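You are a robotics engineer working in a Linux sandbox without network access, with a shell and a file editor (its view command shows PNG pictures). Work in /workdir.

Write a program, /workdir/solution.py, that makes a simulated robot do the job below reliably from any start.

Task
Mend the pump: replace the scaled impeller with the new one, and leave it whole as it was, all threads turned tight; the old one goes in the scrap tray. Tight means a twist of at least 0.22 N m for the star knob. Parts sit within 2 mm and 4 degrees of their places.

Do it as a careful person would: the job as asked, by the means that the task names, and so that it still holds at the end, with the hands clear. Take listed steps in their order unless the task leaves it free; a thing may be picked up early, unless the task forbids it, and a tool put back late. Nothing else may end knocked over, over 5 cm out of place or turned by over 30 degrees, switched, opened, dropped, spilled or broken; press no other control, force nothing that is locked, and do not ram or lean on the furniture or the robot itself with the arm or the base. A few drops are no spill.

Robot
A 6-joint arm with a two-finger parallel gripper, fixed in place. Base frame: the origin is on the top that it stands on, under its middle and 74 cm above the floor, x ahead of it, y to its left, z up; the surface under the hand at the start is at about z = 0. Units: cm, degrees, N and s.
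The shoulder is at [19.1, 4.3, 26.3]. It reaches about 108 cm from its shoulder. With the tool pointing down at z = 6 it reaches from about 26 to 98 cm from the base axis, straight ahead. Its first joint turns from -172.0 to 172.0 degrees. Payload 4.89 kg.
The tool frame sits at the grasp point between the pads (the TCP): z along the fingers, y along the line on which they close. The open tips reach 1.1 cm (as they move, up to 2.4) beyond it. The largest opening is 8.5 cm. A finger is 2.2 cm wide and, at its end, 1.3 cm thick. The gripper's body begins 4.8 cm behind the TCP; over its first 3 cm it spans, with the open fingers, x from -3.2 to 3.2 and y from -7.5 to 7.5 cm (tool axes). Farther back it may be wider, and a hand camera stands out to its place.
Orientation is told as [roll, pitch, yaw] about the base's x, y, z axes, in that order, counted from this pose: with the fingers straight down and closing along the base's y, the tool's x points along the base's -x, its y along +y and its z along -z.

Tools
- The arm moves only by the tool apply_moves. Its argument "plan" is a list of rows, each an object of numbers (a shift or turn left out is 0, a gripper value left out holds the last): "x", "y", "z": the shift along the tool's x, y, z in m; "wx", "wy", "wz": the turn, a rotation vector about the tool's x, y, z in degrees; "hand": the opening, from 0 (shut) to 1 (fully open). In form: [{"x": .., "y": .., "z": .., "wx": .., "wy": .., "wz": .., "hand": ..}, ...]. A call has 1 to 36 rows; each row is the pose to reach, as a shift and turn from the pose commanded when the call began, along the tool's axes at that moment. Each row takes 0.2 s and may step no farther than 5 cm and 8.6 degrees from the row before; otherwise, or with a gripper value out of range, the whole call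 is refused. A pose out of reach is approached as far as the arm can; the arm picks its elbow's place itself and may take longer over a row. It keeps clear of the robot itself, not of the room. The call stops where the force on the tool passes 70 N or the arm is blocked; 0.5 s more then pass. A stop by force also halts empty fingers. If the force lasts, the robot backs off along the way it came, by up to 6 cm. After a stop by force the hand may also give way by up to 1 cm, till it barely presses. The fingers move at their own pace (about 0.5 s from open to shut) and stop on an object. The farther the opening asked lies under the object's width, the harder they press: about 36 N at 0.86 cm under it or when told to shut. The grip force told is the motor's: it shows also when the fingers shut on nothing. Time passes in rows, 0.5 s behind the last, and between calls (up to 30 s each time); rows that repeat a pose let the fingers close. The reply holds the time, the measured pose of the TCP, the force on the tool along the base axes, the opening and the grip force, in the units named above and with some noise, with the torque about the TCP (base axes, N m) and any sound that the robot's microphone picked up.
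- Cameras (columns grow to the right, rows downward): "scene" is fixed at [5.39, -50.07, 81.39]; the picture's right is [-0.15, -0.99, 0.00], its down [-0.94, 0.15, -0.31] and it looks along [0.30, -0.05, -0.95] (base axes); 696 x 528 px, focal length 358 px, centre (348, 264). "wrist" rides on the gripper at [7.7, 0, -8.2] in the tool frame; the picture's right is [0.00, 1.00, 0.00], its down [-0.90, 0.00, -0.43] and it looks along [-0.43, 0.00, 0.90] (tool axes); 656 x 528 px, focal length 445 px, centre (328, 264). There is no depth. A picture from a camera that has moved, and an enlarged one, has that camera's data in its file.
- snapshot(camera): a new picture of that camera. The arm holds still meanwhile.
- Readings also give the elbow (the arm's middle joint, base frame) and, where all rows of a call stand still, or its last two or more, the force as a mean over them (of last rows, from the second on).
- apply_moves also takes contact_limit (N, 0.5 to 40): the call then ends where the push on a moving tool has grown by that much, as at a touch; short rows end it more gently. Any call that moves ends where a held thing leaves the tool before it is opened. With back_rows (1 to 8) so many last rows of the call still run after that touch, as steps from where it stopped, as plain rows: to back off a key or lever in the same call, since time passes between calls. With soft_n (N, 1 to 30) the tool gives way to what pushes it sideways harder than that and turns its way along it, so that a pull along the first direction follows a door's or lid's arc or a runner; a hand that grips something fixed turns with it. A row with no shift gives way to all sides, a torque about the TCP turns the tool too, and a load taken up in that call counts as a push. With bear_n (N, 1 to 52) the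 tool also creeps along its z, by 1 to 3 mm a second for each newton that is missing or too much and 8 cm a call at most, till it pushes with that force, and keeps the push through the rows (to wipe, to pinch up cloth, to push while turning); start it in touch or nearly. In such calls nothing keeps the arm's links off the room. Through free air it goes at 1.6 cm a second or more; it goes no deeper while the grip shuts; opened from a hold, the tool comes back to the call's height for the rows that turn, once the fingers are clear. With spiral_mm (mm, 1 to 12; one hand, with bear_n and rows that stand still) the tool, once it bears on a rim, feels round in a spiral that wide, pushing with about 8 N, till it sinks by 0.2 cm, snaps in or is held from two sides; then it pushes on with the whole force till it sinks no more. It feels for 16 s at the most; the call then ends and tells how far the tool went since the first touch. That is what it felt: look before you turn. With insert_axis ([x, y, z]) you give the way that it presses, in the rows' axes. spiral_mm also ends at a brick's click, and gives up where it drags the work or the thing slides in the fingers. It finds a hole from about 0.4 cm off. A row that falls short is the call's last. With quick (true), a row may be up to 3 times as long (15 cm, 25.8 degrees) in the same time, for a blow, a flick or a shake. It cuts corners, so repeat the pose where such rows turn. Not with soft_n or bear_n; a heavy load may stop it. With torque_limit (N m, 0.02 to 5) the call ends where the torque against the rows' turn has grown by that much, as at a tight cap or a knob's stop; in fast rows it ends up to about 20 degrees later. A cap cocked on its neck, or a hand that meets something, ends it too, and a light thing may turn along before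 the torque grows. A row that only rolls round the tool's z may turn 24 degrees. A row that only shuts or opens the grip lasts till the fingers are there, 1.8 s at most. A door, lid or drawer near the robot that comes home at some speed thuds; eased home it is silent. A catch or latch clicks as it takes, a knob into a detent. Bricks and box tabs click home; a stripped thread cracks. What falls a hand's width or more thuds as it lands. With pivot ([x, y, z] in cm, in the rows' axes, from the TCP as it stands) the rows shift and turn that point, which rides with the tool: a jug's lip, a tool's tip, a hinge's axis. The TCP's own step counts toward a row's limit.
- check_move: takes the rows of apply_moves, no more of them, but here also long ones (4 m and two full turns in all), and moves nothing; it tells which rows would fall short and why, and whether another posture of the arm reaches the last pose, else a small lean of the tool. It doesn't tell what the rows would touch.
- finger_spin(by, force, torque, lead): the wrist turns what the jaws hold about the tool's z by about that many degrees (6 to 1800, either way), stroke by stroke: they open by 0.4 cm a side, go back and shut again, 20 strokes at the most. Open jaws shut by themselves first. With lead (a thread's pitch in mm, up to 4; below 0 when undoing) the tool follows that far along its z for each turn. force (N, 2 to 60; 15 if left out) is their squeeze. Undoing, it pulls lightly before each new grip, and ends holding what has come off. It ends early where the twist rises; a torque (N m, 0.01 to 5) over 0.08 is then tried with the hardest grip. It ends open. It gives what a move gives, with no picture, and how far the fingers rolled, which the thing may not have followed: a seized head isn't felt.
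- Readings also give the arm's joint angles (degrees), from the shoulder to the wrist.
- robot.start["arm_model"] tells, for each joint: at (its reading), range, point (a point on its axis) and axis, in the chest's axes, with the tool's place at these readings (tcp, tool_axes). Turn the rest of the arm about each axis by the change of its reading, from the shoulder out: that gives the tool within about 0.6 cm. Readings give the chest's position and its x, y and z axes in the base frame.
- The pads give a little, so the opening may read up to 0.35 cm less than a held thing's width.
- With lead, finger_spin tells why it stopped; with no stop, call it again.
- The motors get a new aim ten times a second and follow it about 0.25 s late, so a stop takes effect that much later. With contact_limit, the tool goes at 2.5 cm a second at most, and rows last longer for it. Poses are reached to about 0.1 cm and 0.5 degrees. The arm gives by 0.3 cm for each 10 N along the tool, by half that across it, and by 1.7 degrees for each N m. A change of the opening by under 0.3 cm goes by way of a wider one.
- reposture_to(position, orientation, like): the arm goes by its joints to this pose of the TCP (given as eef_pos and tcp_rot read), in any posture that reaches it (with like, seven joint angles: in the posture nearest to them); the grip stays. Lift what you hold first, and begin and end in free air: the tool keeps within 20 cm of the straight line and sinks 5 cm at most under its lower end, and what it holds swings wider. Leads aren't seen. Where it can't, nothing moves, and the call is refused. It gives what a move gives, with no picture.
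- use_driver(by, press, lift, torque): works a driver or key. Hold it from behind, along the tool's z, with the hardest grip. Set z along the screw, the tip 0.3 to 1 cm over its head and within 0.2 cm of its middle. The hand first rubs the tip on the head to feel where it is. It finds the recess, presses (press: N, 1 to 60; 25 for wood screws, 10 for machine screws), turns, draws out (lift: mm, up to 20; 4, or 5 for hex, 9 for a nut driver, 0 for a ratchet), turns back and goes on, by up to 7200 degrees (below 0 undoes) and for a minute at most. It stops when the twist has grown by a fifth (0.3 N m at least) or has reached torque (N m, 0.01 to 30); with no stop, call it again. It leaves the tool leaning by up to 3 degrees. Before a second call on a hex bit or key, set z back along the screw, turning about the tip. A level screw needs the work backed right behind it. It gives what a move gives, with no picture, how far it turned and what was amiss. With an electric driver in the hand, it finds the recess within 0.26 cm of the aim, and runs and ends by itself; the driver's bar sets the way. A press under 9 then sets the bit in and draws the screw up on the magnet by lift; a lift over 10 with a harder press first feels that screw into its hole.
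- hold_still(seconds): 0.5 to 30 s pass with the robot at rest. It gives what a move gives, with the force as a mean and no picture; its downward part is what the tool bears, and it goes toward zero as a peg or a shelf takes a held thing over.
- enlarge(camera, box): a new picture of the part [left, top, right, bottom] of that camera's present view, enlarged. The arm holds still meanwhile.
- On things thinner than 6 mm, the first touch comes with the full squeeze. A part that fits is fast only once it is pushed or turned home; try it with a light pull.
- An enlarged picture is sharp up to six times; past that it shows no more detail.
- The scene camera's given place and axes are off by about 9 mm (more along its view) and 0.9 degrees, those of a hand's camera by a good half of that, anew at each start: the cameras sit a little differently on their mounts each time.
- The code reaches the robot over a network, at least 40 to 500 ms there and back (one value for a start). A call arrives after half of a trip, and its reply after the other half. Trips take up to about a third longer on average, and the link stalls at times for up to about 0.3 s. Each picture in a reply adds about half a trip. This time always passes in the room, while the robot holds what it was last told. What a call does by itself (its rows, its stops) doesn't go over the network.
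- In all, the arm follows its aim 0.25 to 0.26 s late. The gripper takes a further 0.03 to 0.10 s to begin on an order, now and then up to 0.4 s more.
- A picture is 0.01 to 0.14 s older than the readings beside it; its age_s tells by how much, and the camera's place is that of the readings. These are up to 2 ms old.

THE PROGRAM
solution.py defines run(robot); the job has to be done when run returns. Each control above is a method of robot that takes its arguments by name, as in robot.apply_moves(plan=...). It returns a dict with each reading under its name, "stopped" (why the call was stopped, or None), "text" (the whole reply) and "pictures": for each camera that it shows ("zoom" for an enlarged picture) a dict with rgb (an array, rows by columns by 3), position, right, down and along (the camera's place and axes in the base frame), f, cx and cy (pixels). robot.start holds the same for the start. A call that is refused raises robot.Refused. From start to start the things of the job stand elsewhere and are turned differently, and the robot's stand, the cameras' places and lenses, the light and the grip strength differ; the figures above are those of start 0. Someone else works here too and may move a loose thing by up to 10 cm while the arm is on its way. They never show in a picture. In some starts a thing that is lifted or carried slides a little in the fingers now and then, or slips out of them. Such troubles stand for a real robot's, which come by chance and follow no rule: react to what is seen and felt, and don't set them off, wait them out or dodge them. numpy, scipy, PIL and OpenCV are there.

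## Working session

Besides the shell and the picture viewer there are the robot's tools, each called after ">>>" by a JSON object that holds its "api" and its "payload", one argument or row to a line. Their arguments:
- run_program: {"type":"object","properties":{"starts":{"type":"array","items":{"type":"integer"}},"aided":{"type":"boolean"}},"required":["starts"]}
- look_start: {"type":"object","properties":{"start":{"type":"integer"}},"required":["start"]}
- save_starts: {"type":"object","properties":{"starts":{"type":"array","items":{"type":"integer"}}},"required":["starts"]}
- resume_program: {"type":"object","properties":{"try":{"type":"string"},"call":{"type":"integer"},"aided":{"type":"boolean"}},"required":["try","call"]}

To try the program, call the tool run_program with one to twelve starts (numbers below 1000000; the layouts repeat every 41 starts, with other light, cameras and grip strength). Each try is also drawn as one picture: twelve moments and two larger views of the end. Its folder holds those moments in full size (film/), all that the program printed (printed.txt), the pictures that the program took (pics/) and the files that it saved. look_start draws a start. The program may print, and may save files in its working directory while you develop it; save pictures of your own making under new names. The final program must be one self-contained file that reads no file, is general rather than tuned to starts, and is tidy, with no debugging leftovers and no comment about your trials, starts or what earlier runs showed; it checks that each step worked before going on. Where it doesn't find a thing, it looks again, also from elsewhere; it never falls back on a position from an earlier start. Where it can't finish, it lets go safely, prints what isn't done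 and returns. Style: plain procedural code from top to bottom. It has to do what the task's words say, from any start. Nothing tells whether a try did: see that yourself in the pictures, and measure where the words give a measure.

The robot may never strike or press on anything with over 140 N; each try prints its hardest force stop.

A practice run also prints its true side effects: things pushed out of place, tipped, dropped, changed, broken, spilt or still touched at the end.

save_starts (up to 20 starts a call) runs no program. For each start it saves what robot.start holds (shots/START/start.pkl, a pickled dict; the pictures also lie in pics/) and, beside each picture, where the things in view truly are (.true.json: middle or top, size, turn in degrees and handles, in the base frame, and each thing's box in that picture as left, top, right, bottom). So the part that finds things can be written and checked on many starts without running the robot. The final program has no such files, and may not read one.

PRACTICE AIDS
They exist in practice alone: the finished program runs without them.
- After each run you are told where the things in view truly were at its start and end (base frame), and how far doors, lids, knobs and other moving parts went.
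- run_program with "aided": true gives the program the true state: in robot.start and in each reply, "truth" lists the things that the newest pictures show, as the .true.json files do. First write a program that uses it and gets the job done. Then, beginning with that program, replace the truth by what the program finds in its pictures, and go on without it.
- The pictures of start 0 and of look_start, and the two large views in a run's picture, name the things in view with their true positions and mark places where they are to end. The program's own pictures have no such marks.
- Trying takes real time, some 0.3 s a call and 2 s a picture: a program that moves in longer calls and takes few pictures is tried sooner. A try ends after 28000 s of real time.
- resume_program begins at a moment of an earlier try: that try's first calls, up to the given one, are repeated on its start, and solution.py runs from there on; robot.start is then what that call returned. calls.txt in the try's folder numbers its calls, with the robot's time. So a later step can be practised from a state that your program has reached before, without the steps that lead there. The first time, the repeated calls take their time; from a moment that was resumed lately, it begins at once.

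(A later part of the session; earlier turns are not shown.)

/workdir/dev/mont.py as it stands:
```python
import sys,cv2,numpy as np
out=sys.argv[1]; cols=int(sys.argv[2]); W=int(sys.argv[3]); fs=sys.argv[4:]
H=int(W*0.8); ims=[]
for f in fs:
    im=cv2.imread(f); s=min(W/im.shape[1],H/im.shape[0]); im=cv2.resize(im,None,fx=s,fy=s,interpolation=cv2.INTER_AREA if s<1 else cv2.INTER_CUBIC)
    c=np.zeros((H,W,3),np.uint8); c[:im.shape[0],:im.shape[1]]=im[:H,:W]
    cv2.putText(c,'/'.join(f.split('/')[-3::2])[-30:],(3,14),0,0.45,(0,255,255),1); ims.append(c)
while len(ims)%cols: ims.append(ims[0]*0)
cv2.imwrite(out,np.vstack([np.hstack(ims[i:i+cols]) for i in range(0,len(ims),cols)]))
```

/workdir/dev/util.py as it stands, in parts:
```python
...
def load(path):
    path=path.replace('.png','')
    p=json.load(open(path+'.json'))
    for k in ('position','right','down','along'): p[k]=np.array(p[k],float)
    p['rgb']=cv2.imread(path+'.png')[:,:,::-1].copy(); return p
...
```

View /workdir/dev/a.png

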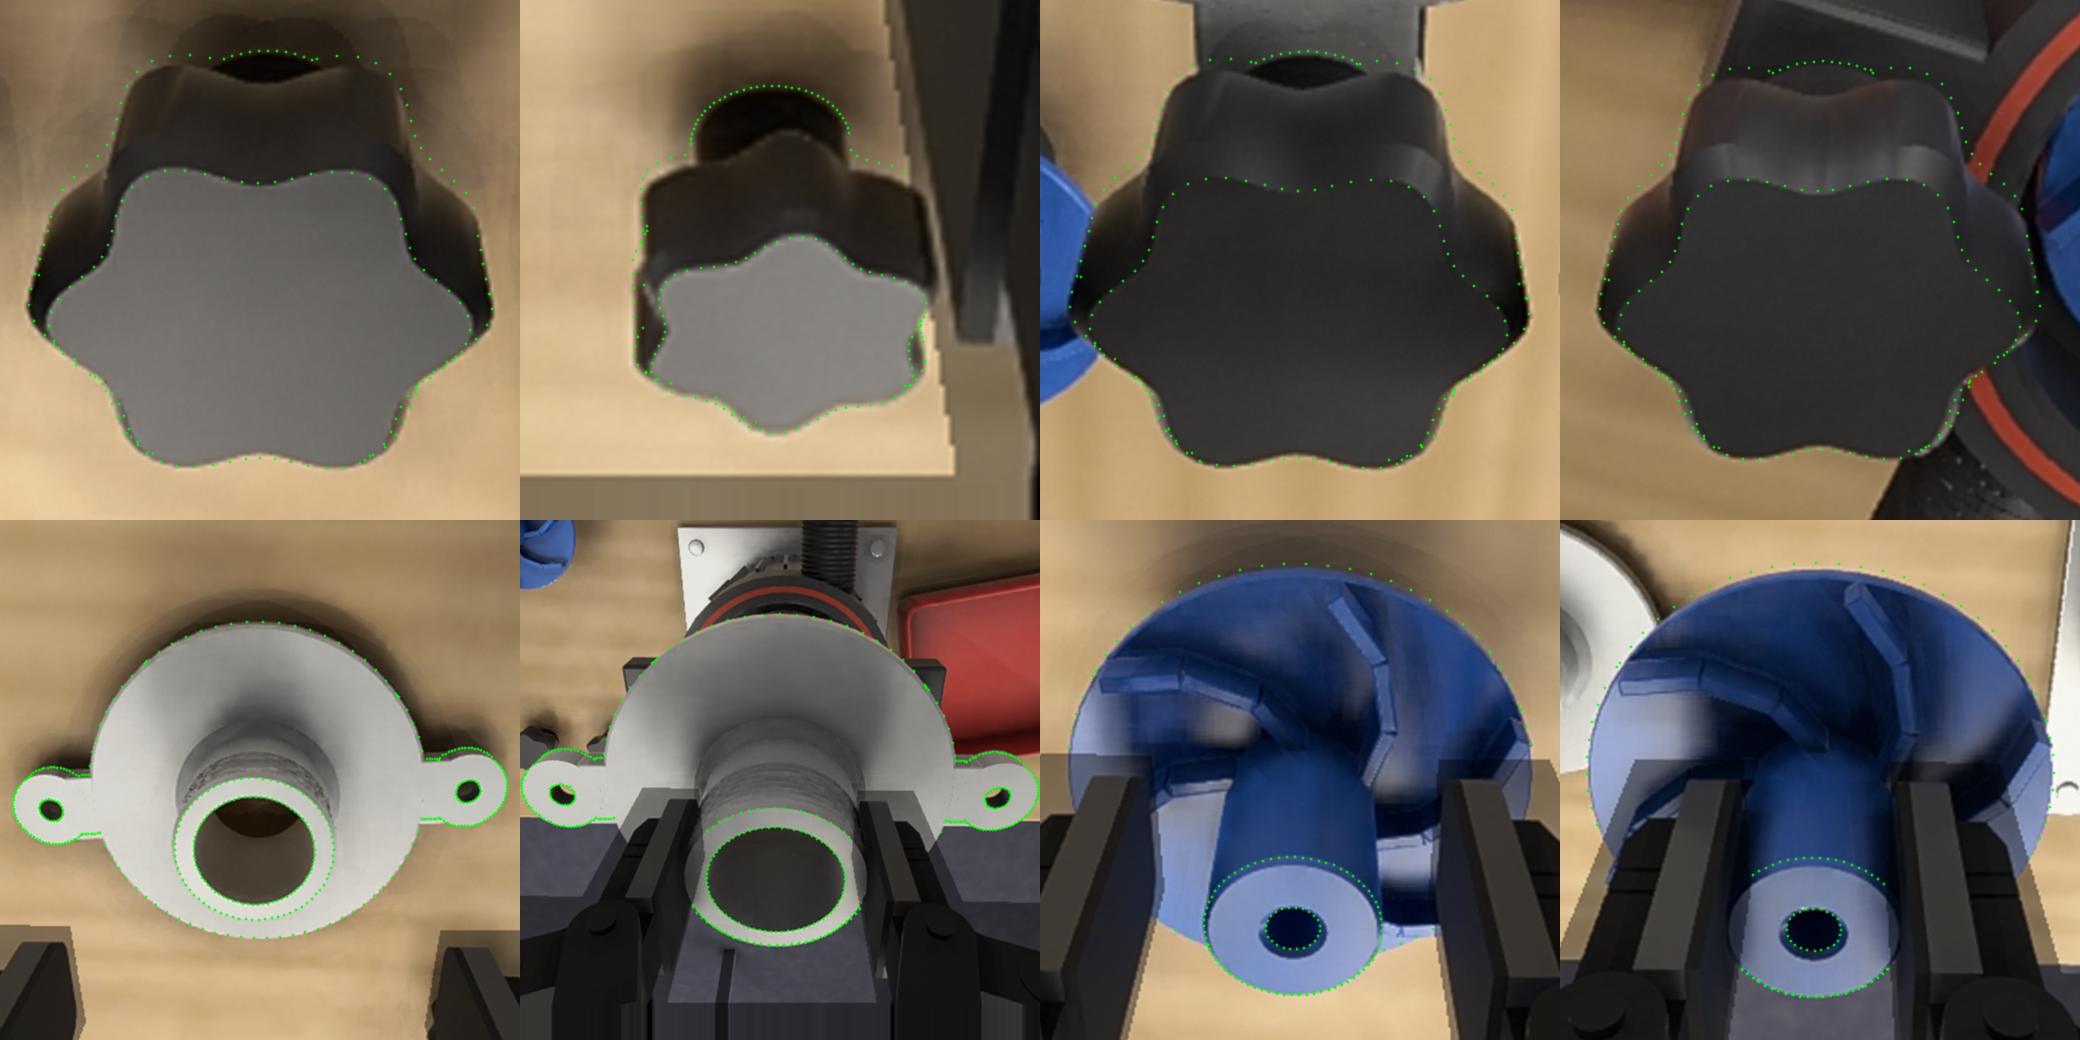

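```bash
cd /workdir; python - <<'E'
import json,pickle,numpy as np
for s in range(40):
    T=json.load(open(f'shots/{s}/pics/000_scene.true.json'))['things']
    st=pickle.load(open(f'shots/{s}/start.pkl','rb'))
    d={t['name']:t for t in T}
    f=lambda n:(d[n].get('centre',[0,0])[:2],d[n]['yaw']) if n in d else None
    print(s,'pump',f('pump cover'),'tray',f('scrap tray'),'imp',f('new impeller'),'leaf',f('leaflet'),'eef',np.round(st['eef_pos']).astype(int).tolist(),round(st['tcp_rot'][2]),'j',np.round(st['joint angles']).astype(int).tolist())
print(st['arm_model'])
E
```

```text
0 pump ([30.5, -65.0], 90.0) tray ([30.6, -47.4], 173.0) imp ([15.7, -74.1], 5.0) leaf None eef [34, -42, 36] 0 j [-72, 1, 0, 102, 103, 90, -72]
1 pump ([30.5, -65.0], 90.0) tray ([23.4, -43.1], 62.0) imp ([24.0, -86.3], 20.0) leaf ([-0.6, -67.7], 96.0) eef [7, -62, 36] 0 j [-102, 16, 0, 83, 100, 90, -102]
2 pump ([30.4, -65.0], 90.0) tray None imp ([13.1, -79.1], 1.0) leaf None eef [61, 2, 34] 0 j [-12, 8, 0, 97, 106, 90, -12]
3 pump ([30.4, -65.0], 90.0) tray ([25.1, -42.9], 62.0) imp ([13.1, -70.3], 179.0) leaf None eef [43, -44, 40] 0 j [-63, 10, 0, 86, 96, 90, -63]
4 pump ([30.5, -65.0], 90.0) tray None imp ([32.9, -82.2], -63.0) leaf None eef [38, -25, 42] 0 j [-57, -15, 0, 106, 91, 90, -57]
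5 pump ([30.5, -65.0], 90.0) tray ([23.1, -45.7], 73.0) imp ([25.7, -79.7], 29.0) leaf None eef [38, -24, 36] 0 j [-57, -15, 0, 116, 101, 90, -57]
6 pump ([30.4, -65.0], 90.0) tray ([34.2, -45.8], 82.0) imp ([23.3, -77.8], 173.0) leaf None eef [39, -35, 41] 0 j [-63, -3, 0, 98, 95, 90, -63]
7 pump ([30.3, -65.0], 90.0) tray None imp ([26.5, -77.9], 17.0) leaf None eef [-10, -37, 44] 0 j [86, -86, 0, 77, -9, 90, 86]
8 pump ([30.4, -65.0], 90.0) tray None imp ([21.7, -82.1], -28.0) leaf None eef [61, 3, 34] 0 j [-10, 9, 0, 97, 106, 90, -10]
9 pump ([50.0, 20.5], 180.0) tray None imp ([72.5, 7.7], 144.0) leaf None eef [27, 47, 43] 0 j [51, 1, 0, 92, 93, 90, 51]
10 pump ([50.0, 30.5], 180.0) tray ([33.1, 28.1], -175.0) imp ([68.8, 6.2], 161.0) leaf None eef [33, 35, 34] 0 j [36, -8, 0, 113, 105, 90, 36]
11 pump ([30.5, -65.0], 90.0) tray ([25.2, -39.6], 61.0) imp ([17.4, -84.1], 153.0) leaf ([-3.5, -66.4], 80.0) eef [8, -62, 33] 0 j [-101, 17, 0, 86, 104, 90, -100]
12 pump ([50.0, 25.5], 180.0) tray ([34.7, 27.5], -170.0) imp ([65.5, 18.3], 148.0) leaf None eef [39, 26, 34] 0 j [20, -11, 0, 115, 104, 90, 20]
13 pump ([55.0, 25.5], -180.0) tray None imp ([83.5, 14.4], 103.0) leaf ([45.3, -4.1], 175.0) eef [58, 18, 42] 0 j [5, 5, 0, 88, 94, 90, 5]
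14 pump ([50.0, 30.5], -180.0) tray None imp ([50.0, 16.1], -175.0) leaf ([56.2, -7.3], -177.0) eef [50, 11, 43] 0 j [-3, -7, 0, 99, 92, 90, -3]
15 pump ([50.0, 25.5], 180.0) tray None imp ([71.1, 32.0], -149.0) leaf None eef [40, 36, 42] 0 j [31, -2, 0, 96, 94, 90, 31]
16 pump ([25.5, -60.0], 90.0) tray None imp ([28.2, -77.8], -82.0) leaf None eef [44, -19, 41] 0 j [-45, -12, 0, 106, 94, 90, -45]
17 pump ([50.0, 20.5], 180.0) tray None imp ([65.6, 11.0], 114.0) leaf None eef [34, 38, 44] 0 j [37, -6, 0, 97, 91, 90, 37]
18 pump ([30.5, -40.0], 90.0) tray ([27.8, -20.6], 64.0) imp ([30.2, -54.9], -115.0) leaf None eef [38, -25, 35] 0 j [-57, -13, 0, 115, 102, 90, -57]
19 pump ([30.3, -65.0], 90.0) tray None imp ([23.0, -55.3], -179.0) leaf None eef [43, -20, 43] 0 j [-47, -12, 0, 103, 91, 90, -47]
20 pump ([30.4, -65.0], 90.0) tray None imp ([13.7, -76.2], -39.0) leaf None eef [61, 3, 34] 0 j [-10, 9, 0, 97, 106, 90, -10]
21 pump ([30.5, -65.0], 90.0) tray ([28.0, -47.1], 171.0) imp ([25.6, -82.9], -58.0) leaf ([-4.9, -63.0], 83.0) eef [17, -50, 35] 0 j [-93, 2, 0, 102, 104, 90, -93]
22 pump ([55.0, 25.5], -180.0) tray None imp ([80.4, 13.6], -143.0) leaf ([64.6, -13.2], -172.0) eef [60, 1, 34] 0 j [-13, 7, 0, 98, 105, 90, -13]
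23 pump ([55.0, 25.5], 180.0) tray ([35.4, 25.4], -160.0) imp ([78.7, 23.3], -140.0) leaf None eef [33, 50, 36] 0 j [48, 9, 0, 94, 102, 90, 48]
24 pump ([50.0, 25.5], -180.0) tray None imp ([70.0, 6.3], 156.0) leaf ([59.2, -13.0], -176.0) eef [46, 10, 43] 0 j [-6, -14, 0, 105, 91, 90, -6]
25 pump ([40.0, 30.5], -180.0) tray None imp ([54.8, 33.8], 29.0) leaf ([46.6, -4.5], -165.0) eef [42, 12, 43] 0 j [-2, -19, 0, 108, 89, 90, -2]
26 pump ([50.0, 30.5], -180.0) tray None imp ([55.9, 13.6], -71.0) leaf ([40.8, -6.1], 174.0) eef [60, -2, 43] 0 j [-16, 4, 0, 88, 92, 90, -16]
27 pump ([30.5, -65.0], 90.0) tray None imp ([23.3, -83.0], 93.0) leaf ([-6.7, -77.4], 93.0) eef [-11, -55, 31] 0 j [86, -93, 0, 56, -37, 90, 86]
28 pump ([30.4, -55.0], 90.0) tray None imp ([34.5, -79.5], 32.0) leaf None eef [46, -31, 44] 0 j [-53, 0, 0, 91, 91, 90, -53]
29 pump ([39.2, -45.6], 135.0) tray ([15.1, -35.6], 113.0) imp ([53.4, -53.6], -103.0) leaf None eef [25, -37, 40] 0 j [-81, -13, 0, 108, 95, 90, -81]
30 pump ([50.0, 30.5], 180.0) tray ([28.4, 35.2], -170.0) imp ([61.1, 14.1], 147.0) leaf None eef [23, 50, 42] 0 j [56, 4, 0, 90, 94, 90, 56]
31 pump ([55.0, 30.5], 180.0) tray ([37.1, 34.4], -168.0) imp ([76.3, 13.1], -48.0) leaf ([43.3, 3.0], 177.0) eef [33, 36, 35] 0 j [36, -6, 0, 110, 103, 90, 36]
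32 pump ([25.5, -60.0], 90.0) tray ([21.4, -34.0], 92.0) imp ([30.6, -73.1], -175.0) leaf None eef [16, -42, 40] 0 j [-95, -11, 0, 106, 95, 90, -95]
33 pump ([60.5, -24.4], 135.0) tray None imp ([80.6, -43.8], 7.0) leaf ([44.4, -58.2], 122.0) eef [31, -40, 41] 0 j [-75, -6, 0, 101, 95, 90, -75]
34 pump ([30.4, -65.0], 90.0) tray ([15.1, -54.2], 114.0) imp ([18.4, -82.7], -177.0) leaf None eef [37, -47, 36] 0 j [-70, 9, 0, 93, 102, 90, -70]
35 pump ([45.0, 20.5], 180.0) tray None imp ([64.1, 20.7], -117.0) leaf None eef [53, 37, 38] 0 j [25, 13, 0, 85, 98, 90, 25]
36 pump ([45.0, 30.5], -180.0) tray None imp ([61.7, 20.7], 160.0) leaf ([50.4, -1.1], -180.0) eef [49, 25, 43] 0 j [15, -2, 0, 94, 92, 90, 15]
37 pump ([50.0, 30.5], 180.0) tray None imp ([73.1, 27.8], 0.0) leaf ([61.1, -4.8], 172.0) eef [44, -2, 44] 0 j [-24, -19, 0, 107, 88, 90, -24]
38 pump ([30.5, -65.0], 90.0) tray ([29.1, -43.6], 177.0) imp ([10.7, -81.8], 48.0) leaf None eef [41, -30, 39] 0 j [-58, -7, 0, 105, 98, 90, -58]
39 pump ([45.0, 20.5], 180.0) tray None imp ([37.9, 8.7], 143.0) leaf ([51.3, -12.4], 165.0) eef [60, 15, 41] 0 j [2, 8, 0, 87, 94, 90, 2]
{'at': [1.72, 7.63, 0.0, 86.59, 94.18, 90.05, 1.78], 'range': [[-170.0, 170.0], [-95.0, 112.0], [0.0, 0.0], [2.0, 164.0], [-66.0, 273.0], [-170.0, 170.0], [-175.0, 175.0]], 'point': [[6.0, 0.0, 0.0], [5.59, 13.79, 0.0], [5.59, 13.79, 0.0], [11.62, 0.87, 42.13], [50.69, 2.04, 39.24], [50.31, 14.73, 39.24], [60.3, 15.02, 29.24]], 'axis': [[0.0, 0.0, 1.0], [-0.0299, 0.9996, 0.0], [0.0, 0.0, 0.0], [-0.0299, 0.9996, 0.0], [0.0299, -0.9996, 0.0], [-0.9996, -0.0299, 0.0007], [-0.0007, -0.0009, -1.0]], 'slides': [False, False, False, False, False, False, False], 'tcp': [60.29, 15.01, 15.03], 'tool_axes': [[-1.0, 0.0011, 0.0007], [0.0011, 1.0, -0.0009], [-0.0007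, -0.0009, -1.0]]}
```

```bash
cd /workdir; cat > src/a_head.py <<'E'
"""Mend the spa pump: take it apart, swap the impeller, and build it up again.

Lengths are in cm and angles in degrees. A pose is a pair (position, rotation matrix).
The hand's frame lies at the TCP and is level with the base frame when the fingers point down:
they close along its y, and the camera stands out towards its -x.
"""
from types import SimpleNamespace

import cv2
import numpy as np
from scipy.ndimage import distance_transform_edt
from scipy.optimize import least_squares
from scipy.spatial.transform import Rotation

UP = np.array([0.0, 0.0, 1.0])
LEVEL = np.eye(3)


# ---------------------------------------------------------------- geometry

def turn(vector):
    return Rotation.from_rotvec(vector, degrees=True).as_matrix()


def turn_of(rotation):
    return Rotation.from_matrix(rotation).as_rotvec(degrees=True)


def yawed(angle):
    return turn([0, 0, angle])


def yaw_of(rotation):
    """How far a frame's y axis is turned about the vertical."""
    return np.degrees(np.arctan2(-rotation[0, 1], rotation[1, 1]))


def tilt_of(rotation):
    return np.degrees(np.arccos(np.clip(rotation[2, 2], -1, 1)))


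def wrap(angle, period=360):
    return (angle + period / 2) % period - period / 2


def at_height(point, z):
    return np.array([point[0], point[1], z], float)


def apart(a, b):
    """Level distance between points."""
    return np.linalg.norm(np.asarray(a)[..., :2] - np.asarray(b)[..., :2], axis=-1)


def place(pose, points):
    return np.asarray(points, float) @ pose[1].T + pose[0]


def compose(first, second):
    return place(first, second[0]), first[1] @ second[1]


def inverse(pose):
    return -pose[0] @ pose[1], pose[1].T


def raised(pose, height):
    return pose[0] + height * UP, pose[1]


def box_corners(xs, ys, zs):
    return np.array([[x, y, z] for x in xs for y in ys for z in zs], float)


# ---------------------------------------------------------------- the things

def rim(z, radius, x=0.0, lobes=0.0, count=72):
    angle = np.arange(count) * 2 * np.pi / count
    radius = radius * (1 + lobes * np.cos(6 * angle))
    return np.c_[x + radius * np.sin(angle), radius * np.cos(angle), np.full(count, z)]


def drum(low, high, radius, x=0.0, lobes=0.0):
    return [rim(low, radius, x, lobes), rim(high, radius, x, lobes)]


def oblong(z, length, width):
    ring = rim(z, 1.0)
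    ring[:, :2] *= [length / 2, width / 2] / np.linalg.norm(ring[:, :2], 16, axis=1, keepdims=True)
    return ring


# Each shape stands on z = 0. solids: pairs of rims that make up its outline; lines: rims that show on top;
# repeat: the turn after which it looks the same; width: between the fingers; hold: height of the TCP over its foot.
KNOB = dict(
    name="star knob", colour="dark", height=2.7, radius=1.9, repeat=60, width=3.5, hold=2.8,
    solids=np.array([drum(0, 1.55, 0.93), drum(1.55, 2.45, 1.74, lobes=0.09),
                     [rim(2.45, 1.74, lobes=0.09), rim(2.7, 1.55, lobes=0.09)]]),
    lines=[rim(2.7, 1.55, lobes=0.09)])
COVER = dict(
    name="cover", colour="grey", height=5.0, radius=7.8, repeat=180, width=4.45, hold=4.6,
    solids=np.array([drum(0, 0.7, 4.0), drum(0.7, 1.3, 5.3), drum(1.3, 4.85, 2.25)]
                    + [drum(0.7, 1.4, radius, side * x) for side in (-1, 1) for radius, x in ((0.9, 5.5), (1.2, 6.6))]),
    lines=[rim(5.0, 1.6), rim(5.0, 2.1), rim(1.4, 0.38, 6.6, count=24), rim(1.4, 0.38, -6.6, count=24)])
IMPELLER = dict(
    name="new impeller", colour="blue", height=7.0, radius=3.5, repeat=0, width=2.2, hold=7.4,
    solids=np.array([drum(0, 3.8, 1.5), drum(3.85, 4.0, 3.47), drum(4.0, 6.9, 1.1)]),
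    lines=[rim(7.0, 1.02), rim(7.0, 0.39, count=24)])
SCALED = dict(IMPELLER, name="scaled impeller", colour="tan")
TRAY = dict(
    name="scrap tray", colour="red", height=3.5, radius=8.5, repeat=180,
    solids=np.array([[oblong(0, 14, 12), oblong(3.5, 14, 12)]]), lines=[])
BARE_COVER = dict(COVER, solids=COVER["solids"][1:3], lines=COVER["lines"][:2])

# The pump: the height of each part's foot when it is in place, and the studs.
IMPELLER_SEAT, COVER_SEAT, KNOB_SEAT = 5.9, 10.6, 12.0
STUD_X, STUD_TOP, PUMP_TOP = 6.6, 13.0, 15.6

# The hand: the tool's axes and the camera in the hand's frame.
TOOL_AXES = np.diag([-1.0, 1.0, -1.0])
CAMERA_AT = np.array([-7.7, 0.0, 8.3])
CAMERA_AXES = np.array([[0, 1, 0], [0.9026, 0, 0.4305], [0.4305, 0, -0.9026]])
WIDEST = 8.5


def tip_reach(opening):
    """How far the finger tips reach beyond the TCP at this opening."""
    return np.sqrt(5.7 ** 2 - (opening / 2 - 0.63) ** 2) - 3.3
E
python dev/mont.py dev/a.png 4 500 runs/009_start33/pics/0{03,06,09,11}_wrist.png runs/009_start31/pics/0*_wrist.png | tail -2; python - <<'E'
import json
z=set()
for s in range(40):
    for t in json.load(open(f'/workdir/shots/{s}/pics/000_scene.true.json'))['things']:
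        z.add((t['name'],tuple(t.get('foot_top_z',[])),tuple(t['size'])))
for x in sorted(z): print(x)
E
cat runs/009_start33/pics/003_wrist.json
```

```text
('gasket rest', (0.0, 1.7), (10.0, 10.0, 1.7))
('leaflet', (0.0, 26.5), (42.0, 19.3, 26.5))
('new impeller', (0.0, 7.0), (7.0, 7.0, 7.0))
('pump cover', (10.6, 15.6), (15.6, 10.6, 5.0))
('pump scrap', (), (13.4, 11.4))
('rubber gasket', (1.7, 2.1), (8.4, 8.4, 0.4))
('scaled impeller', (5.9, 12.9), (7.0, 7.0, 7.0))
('scrap tray', (0.0, 3.5), (14.0, 12.0, 3.5))
('star knob', (12.0, 14.7), (3.5, 3.8, 2.7))
{"position": [55.53, -19.02, 50.17], "right": [0.5813, 0.8137, 0.0014], "down": [0.7346, -0.5256, 0.4291], "along": [0.3499, -0.2484, -0.9032], "f": 444.8, "cx": 328.0, "cy": 264.0, "age_s": 0.077}
```

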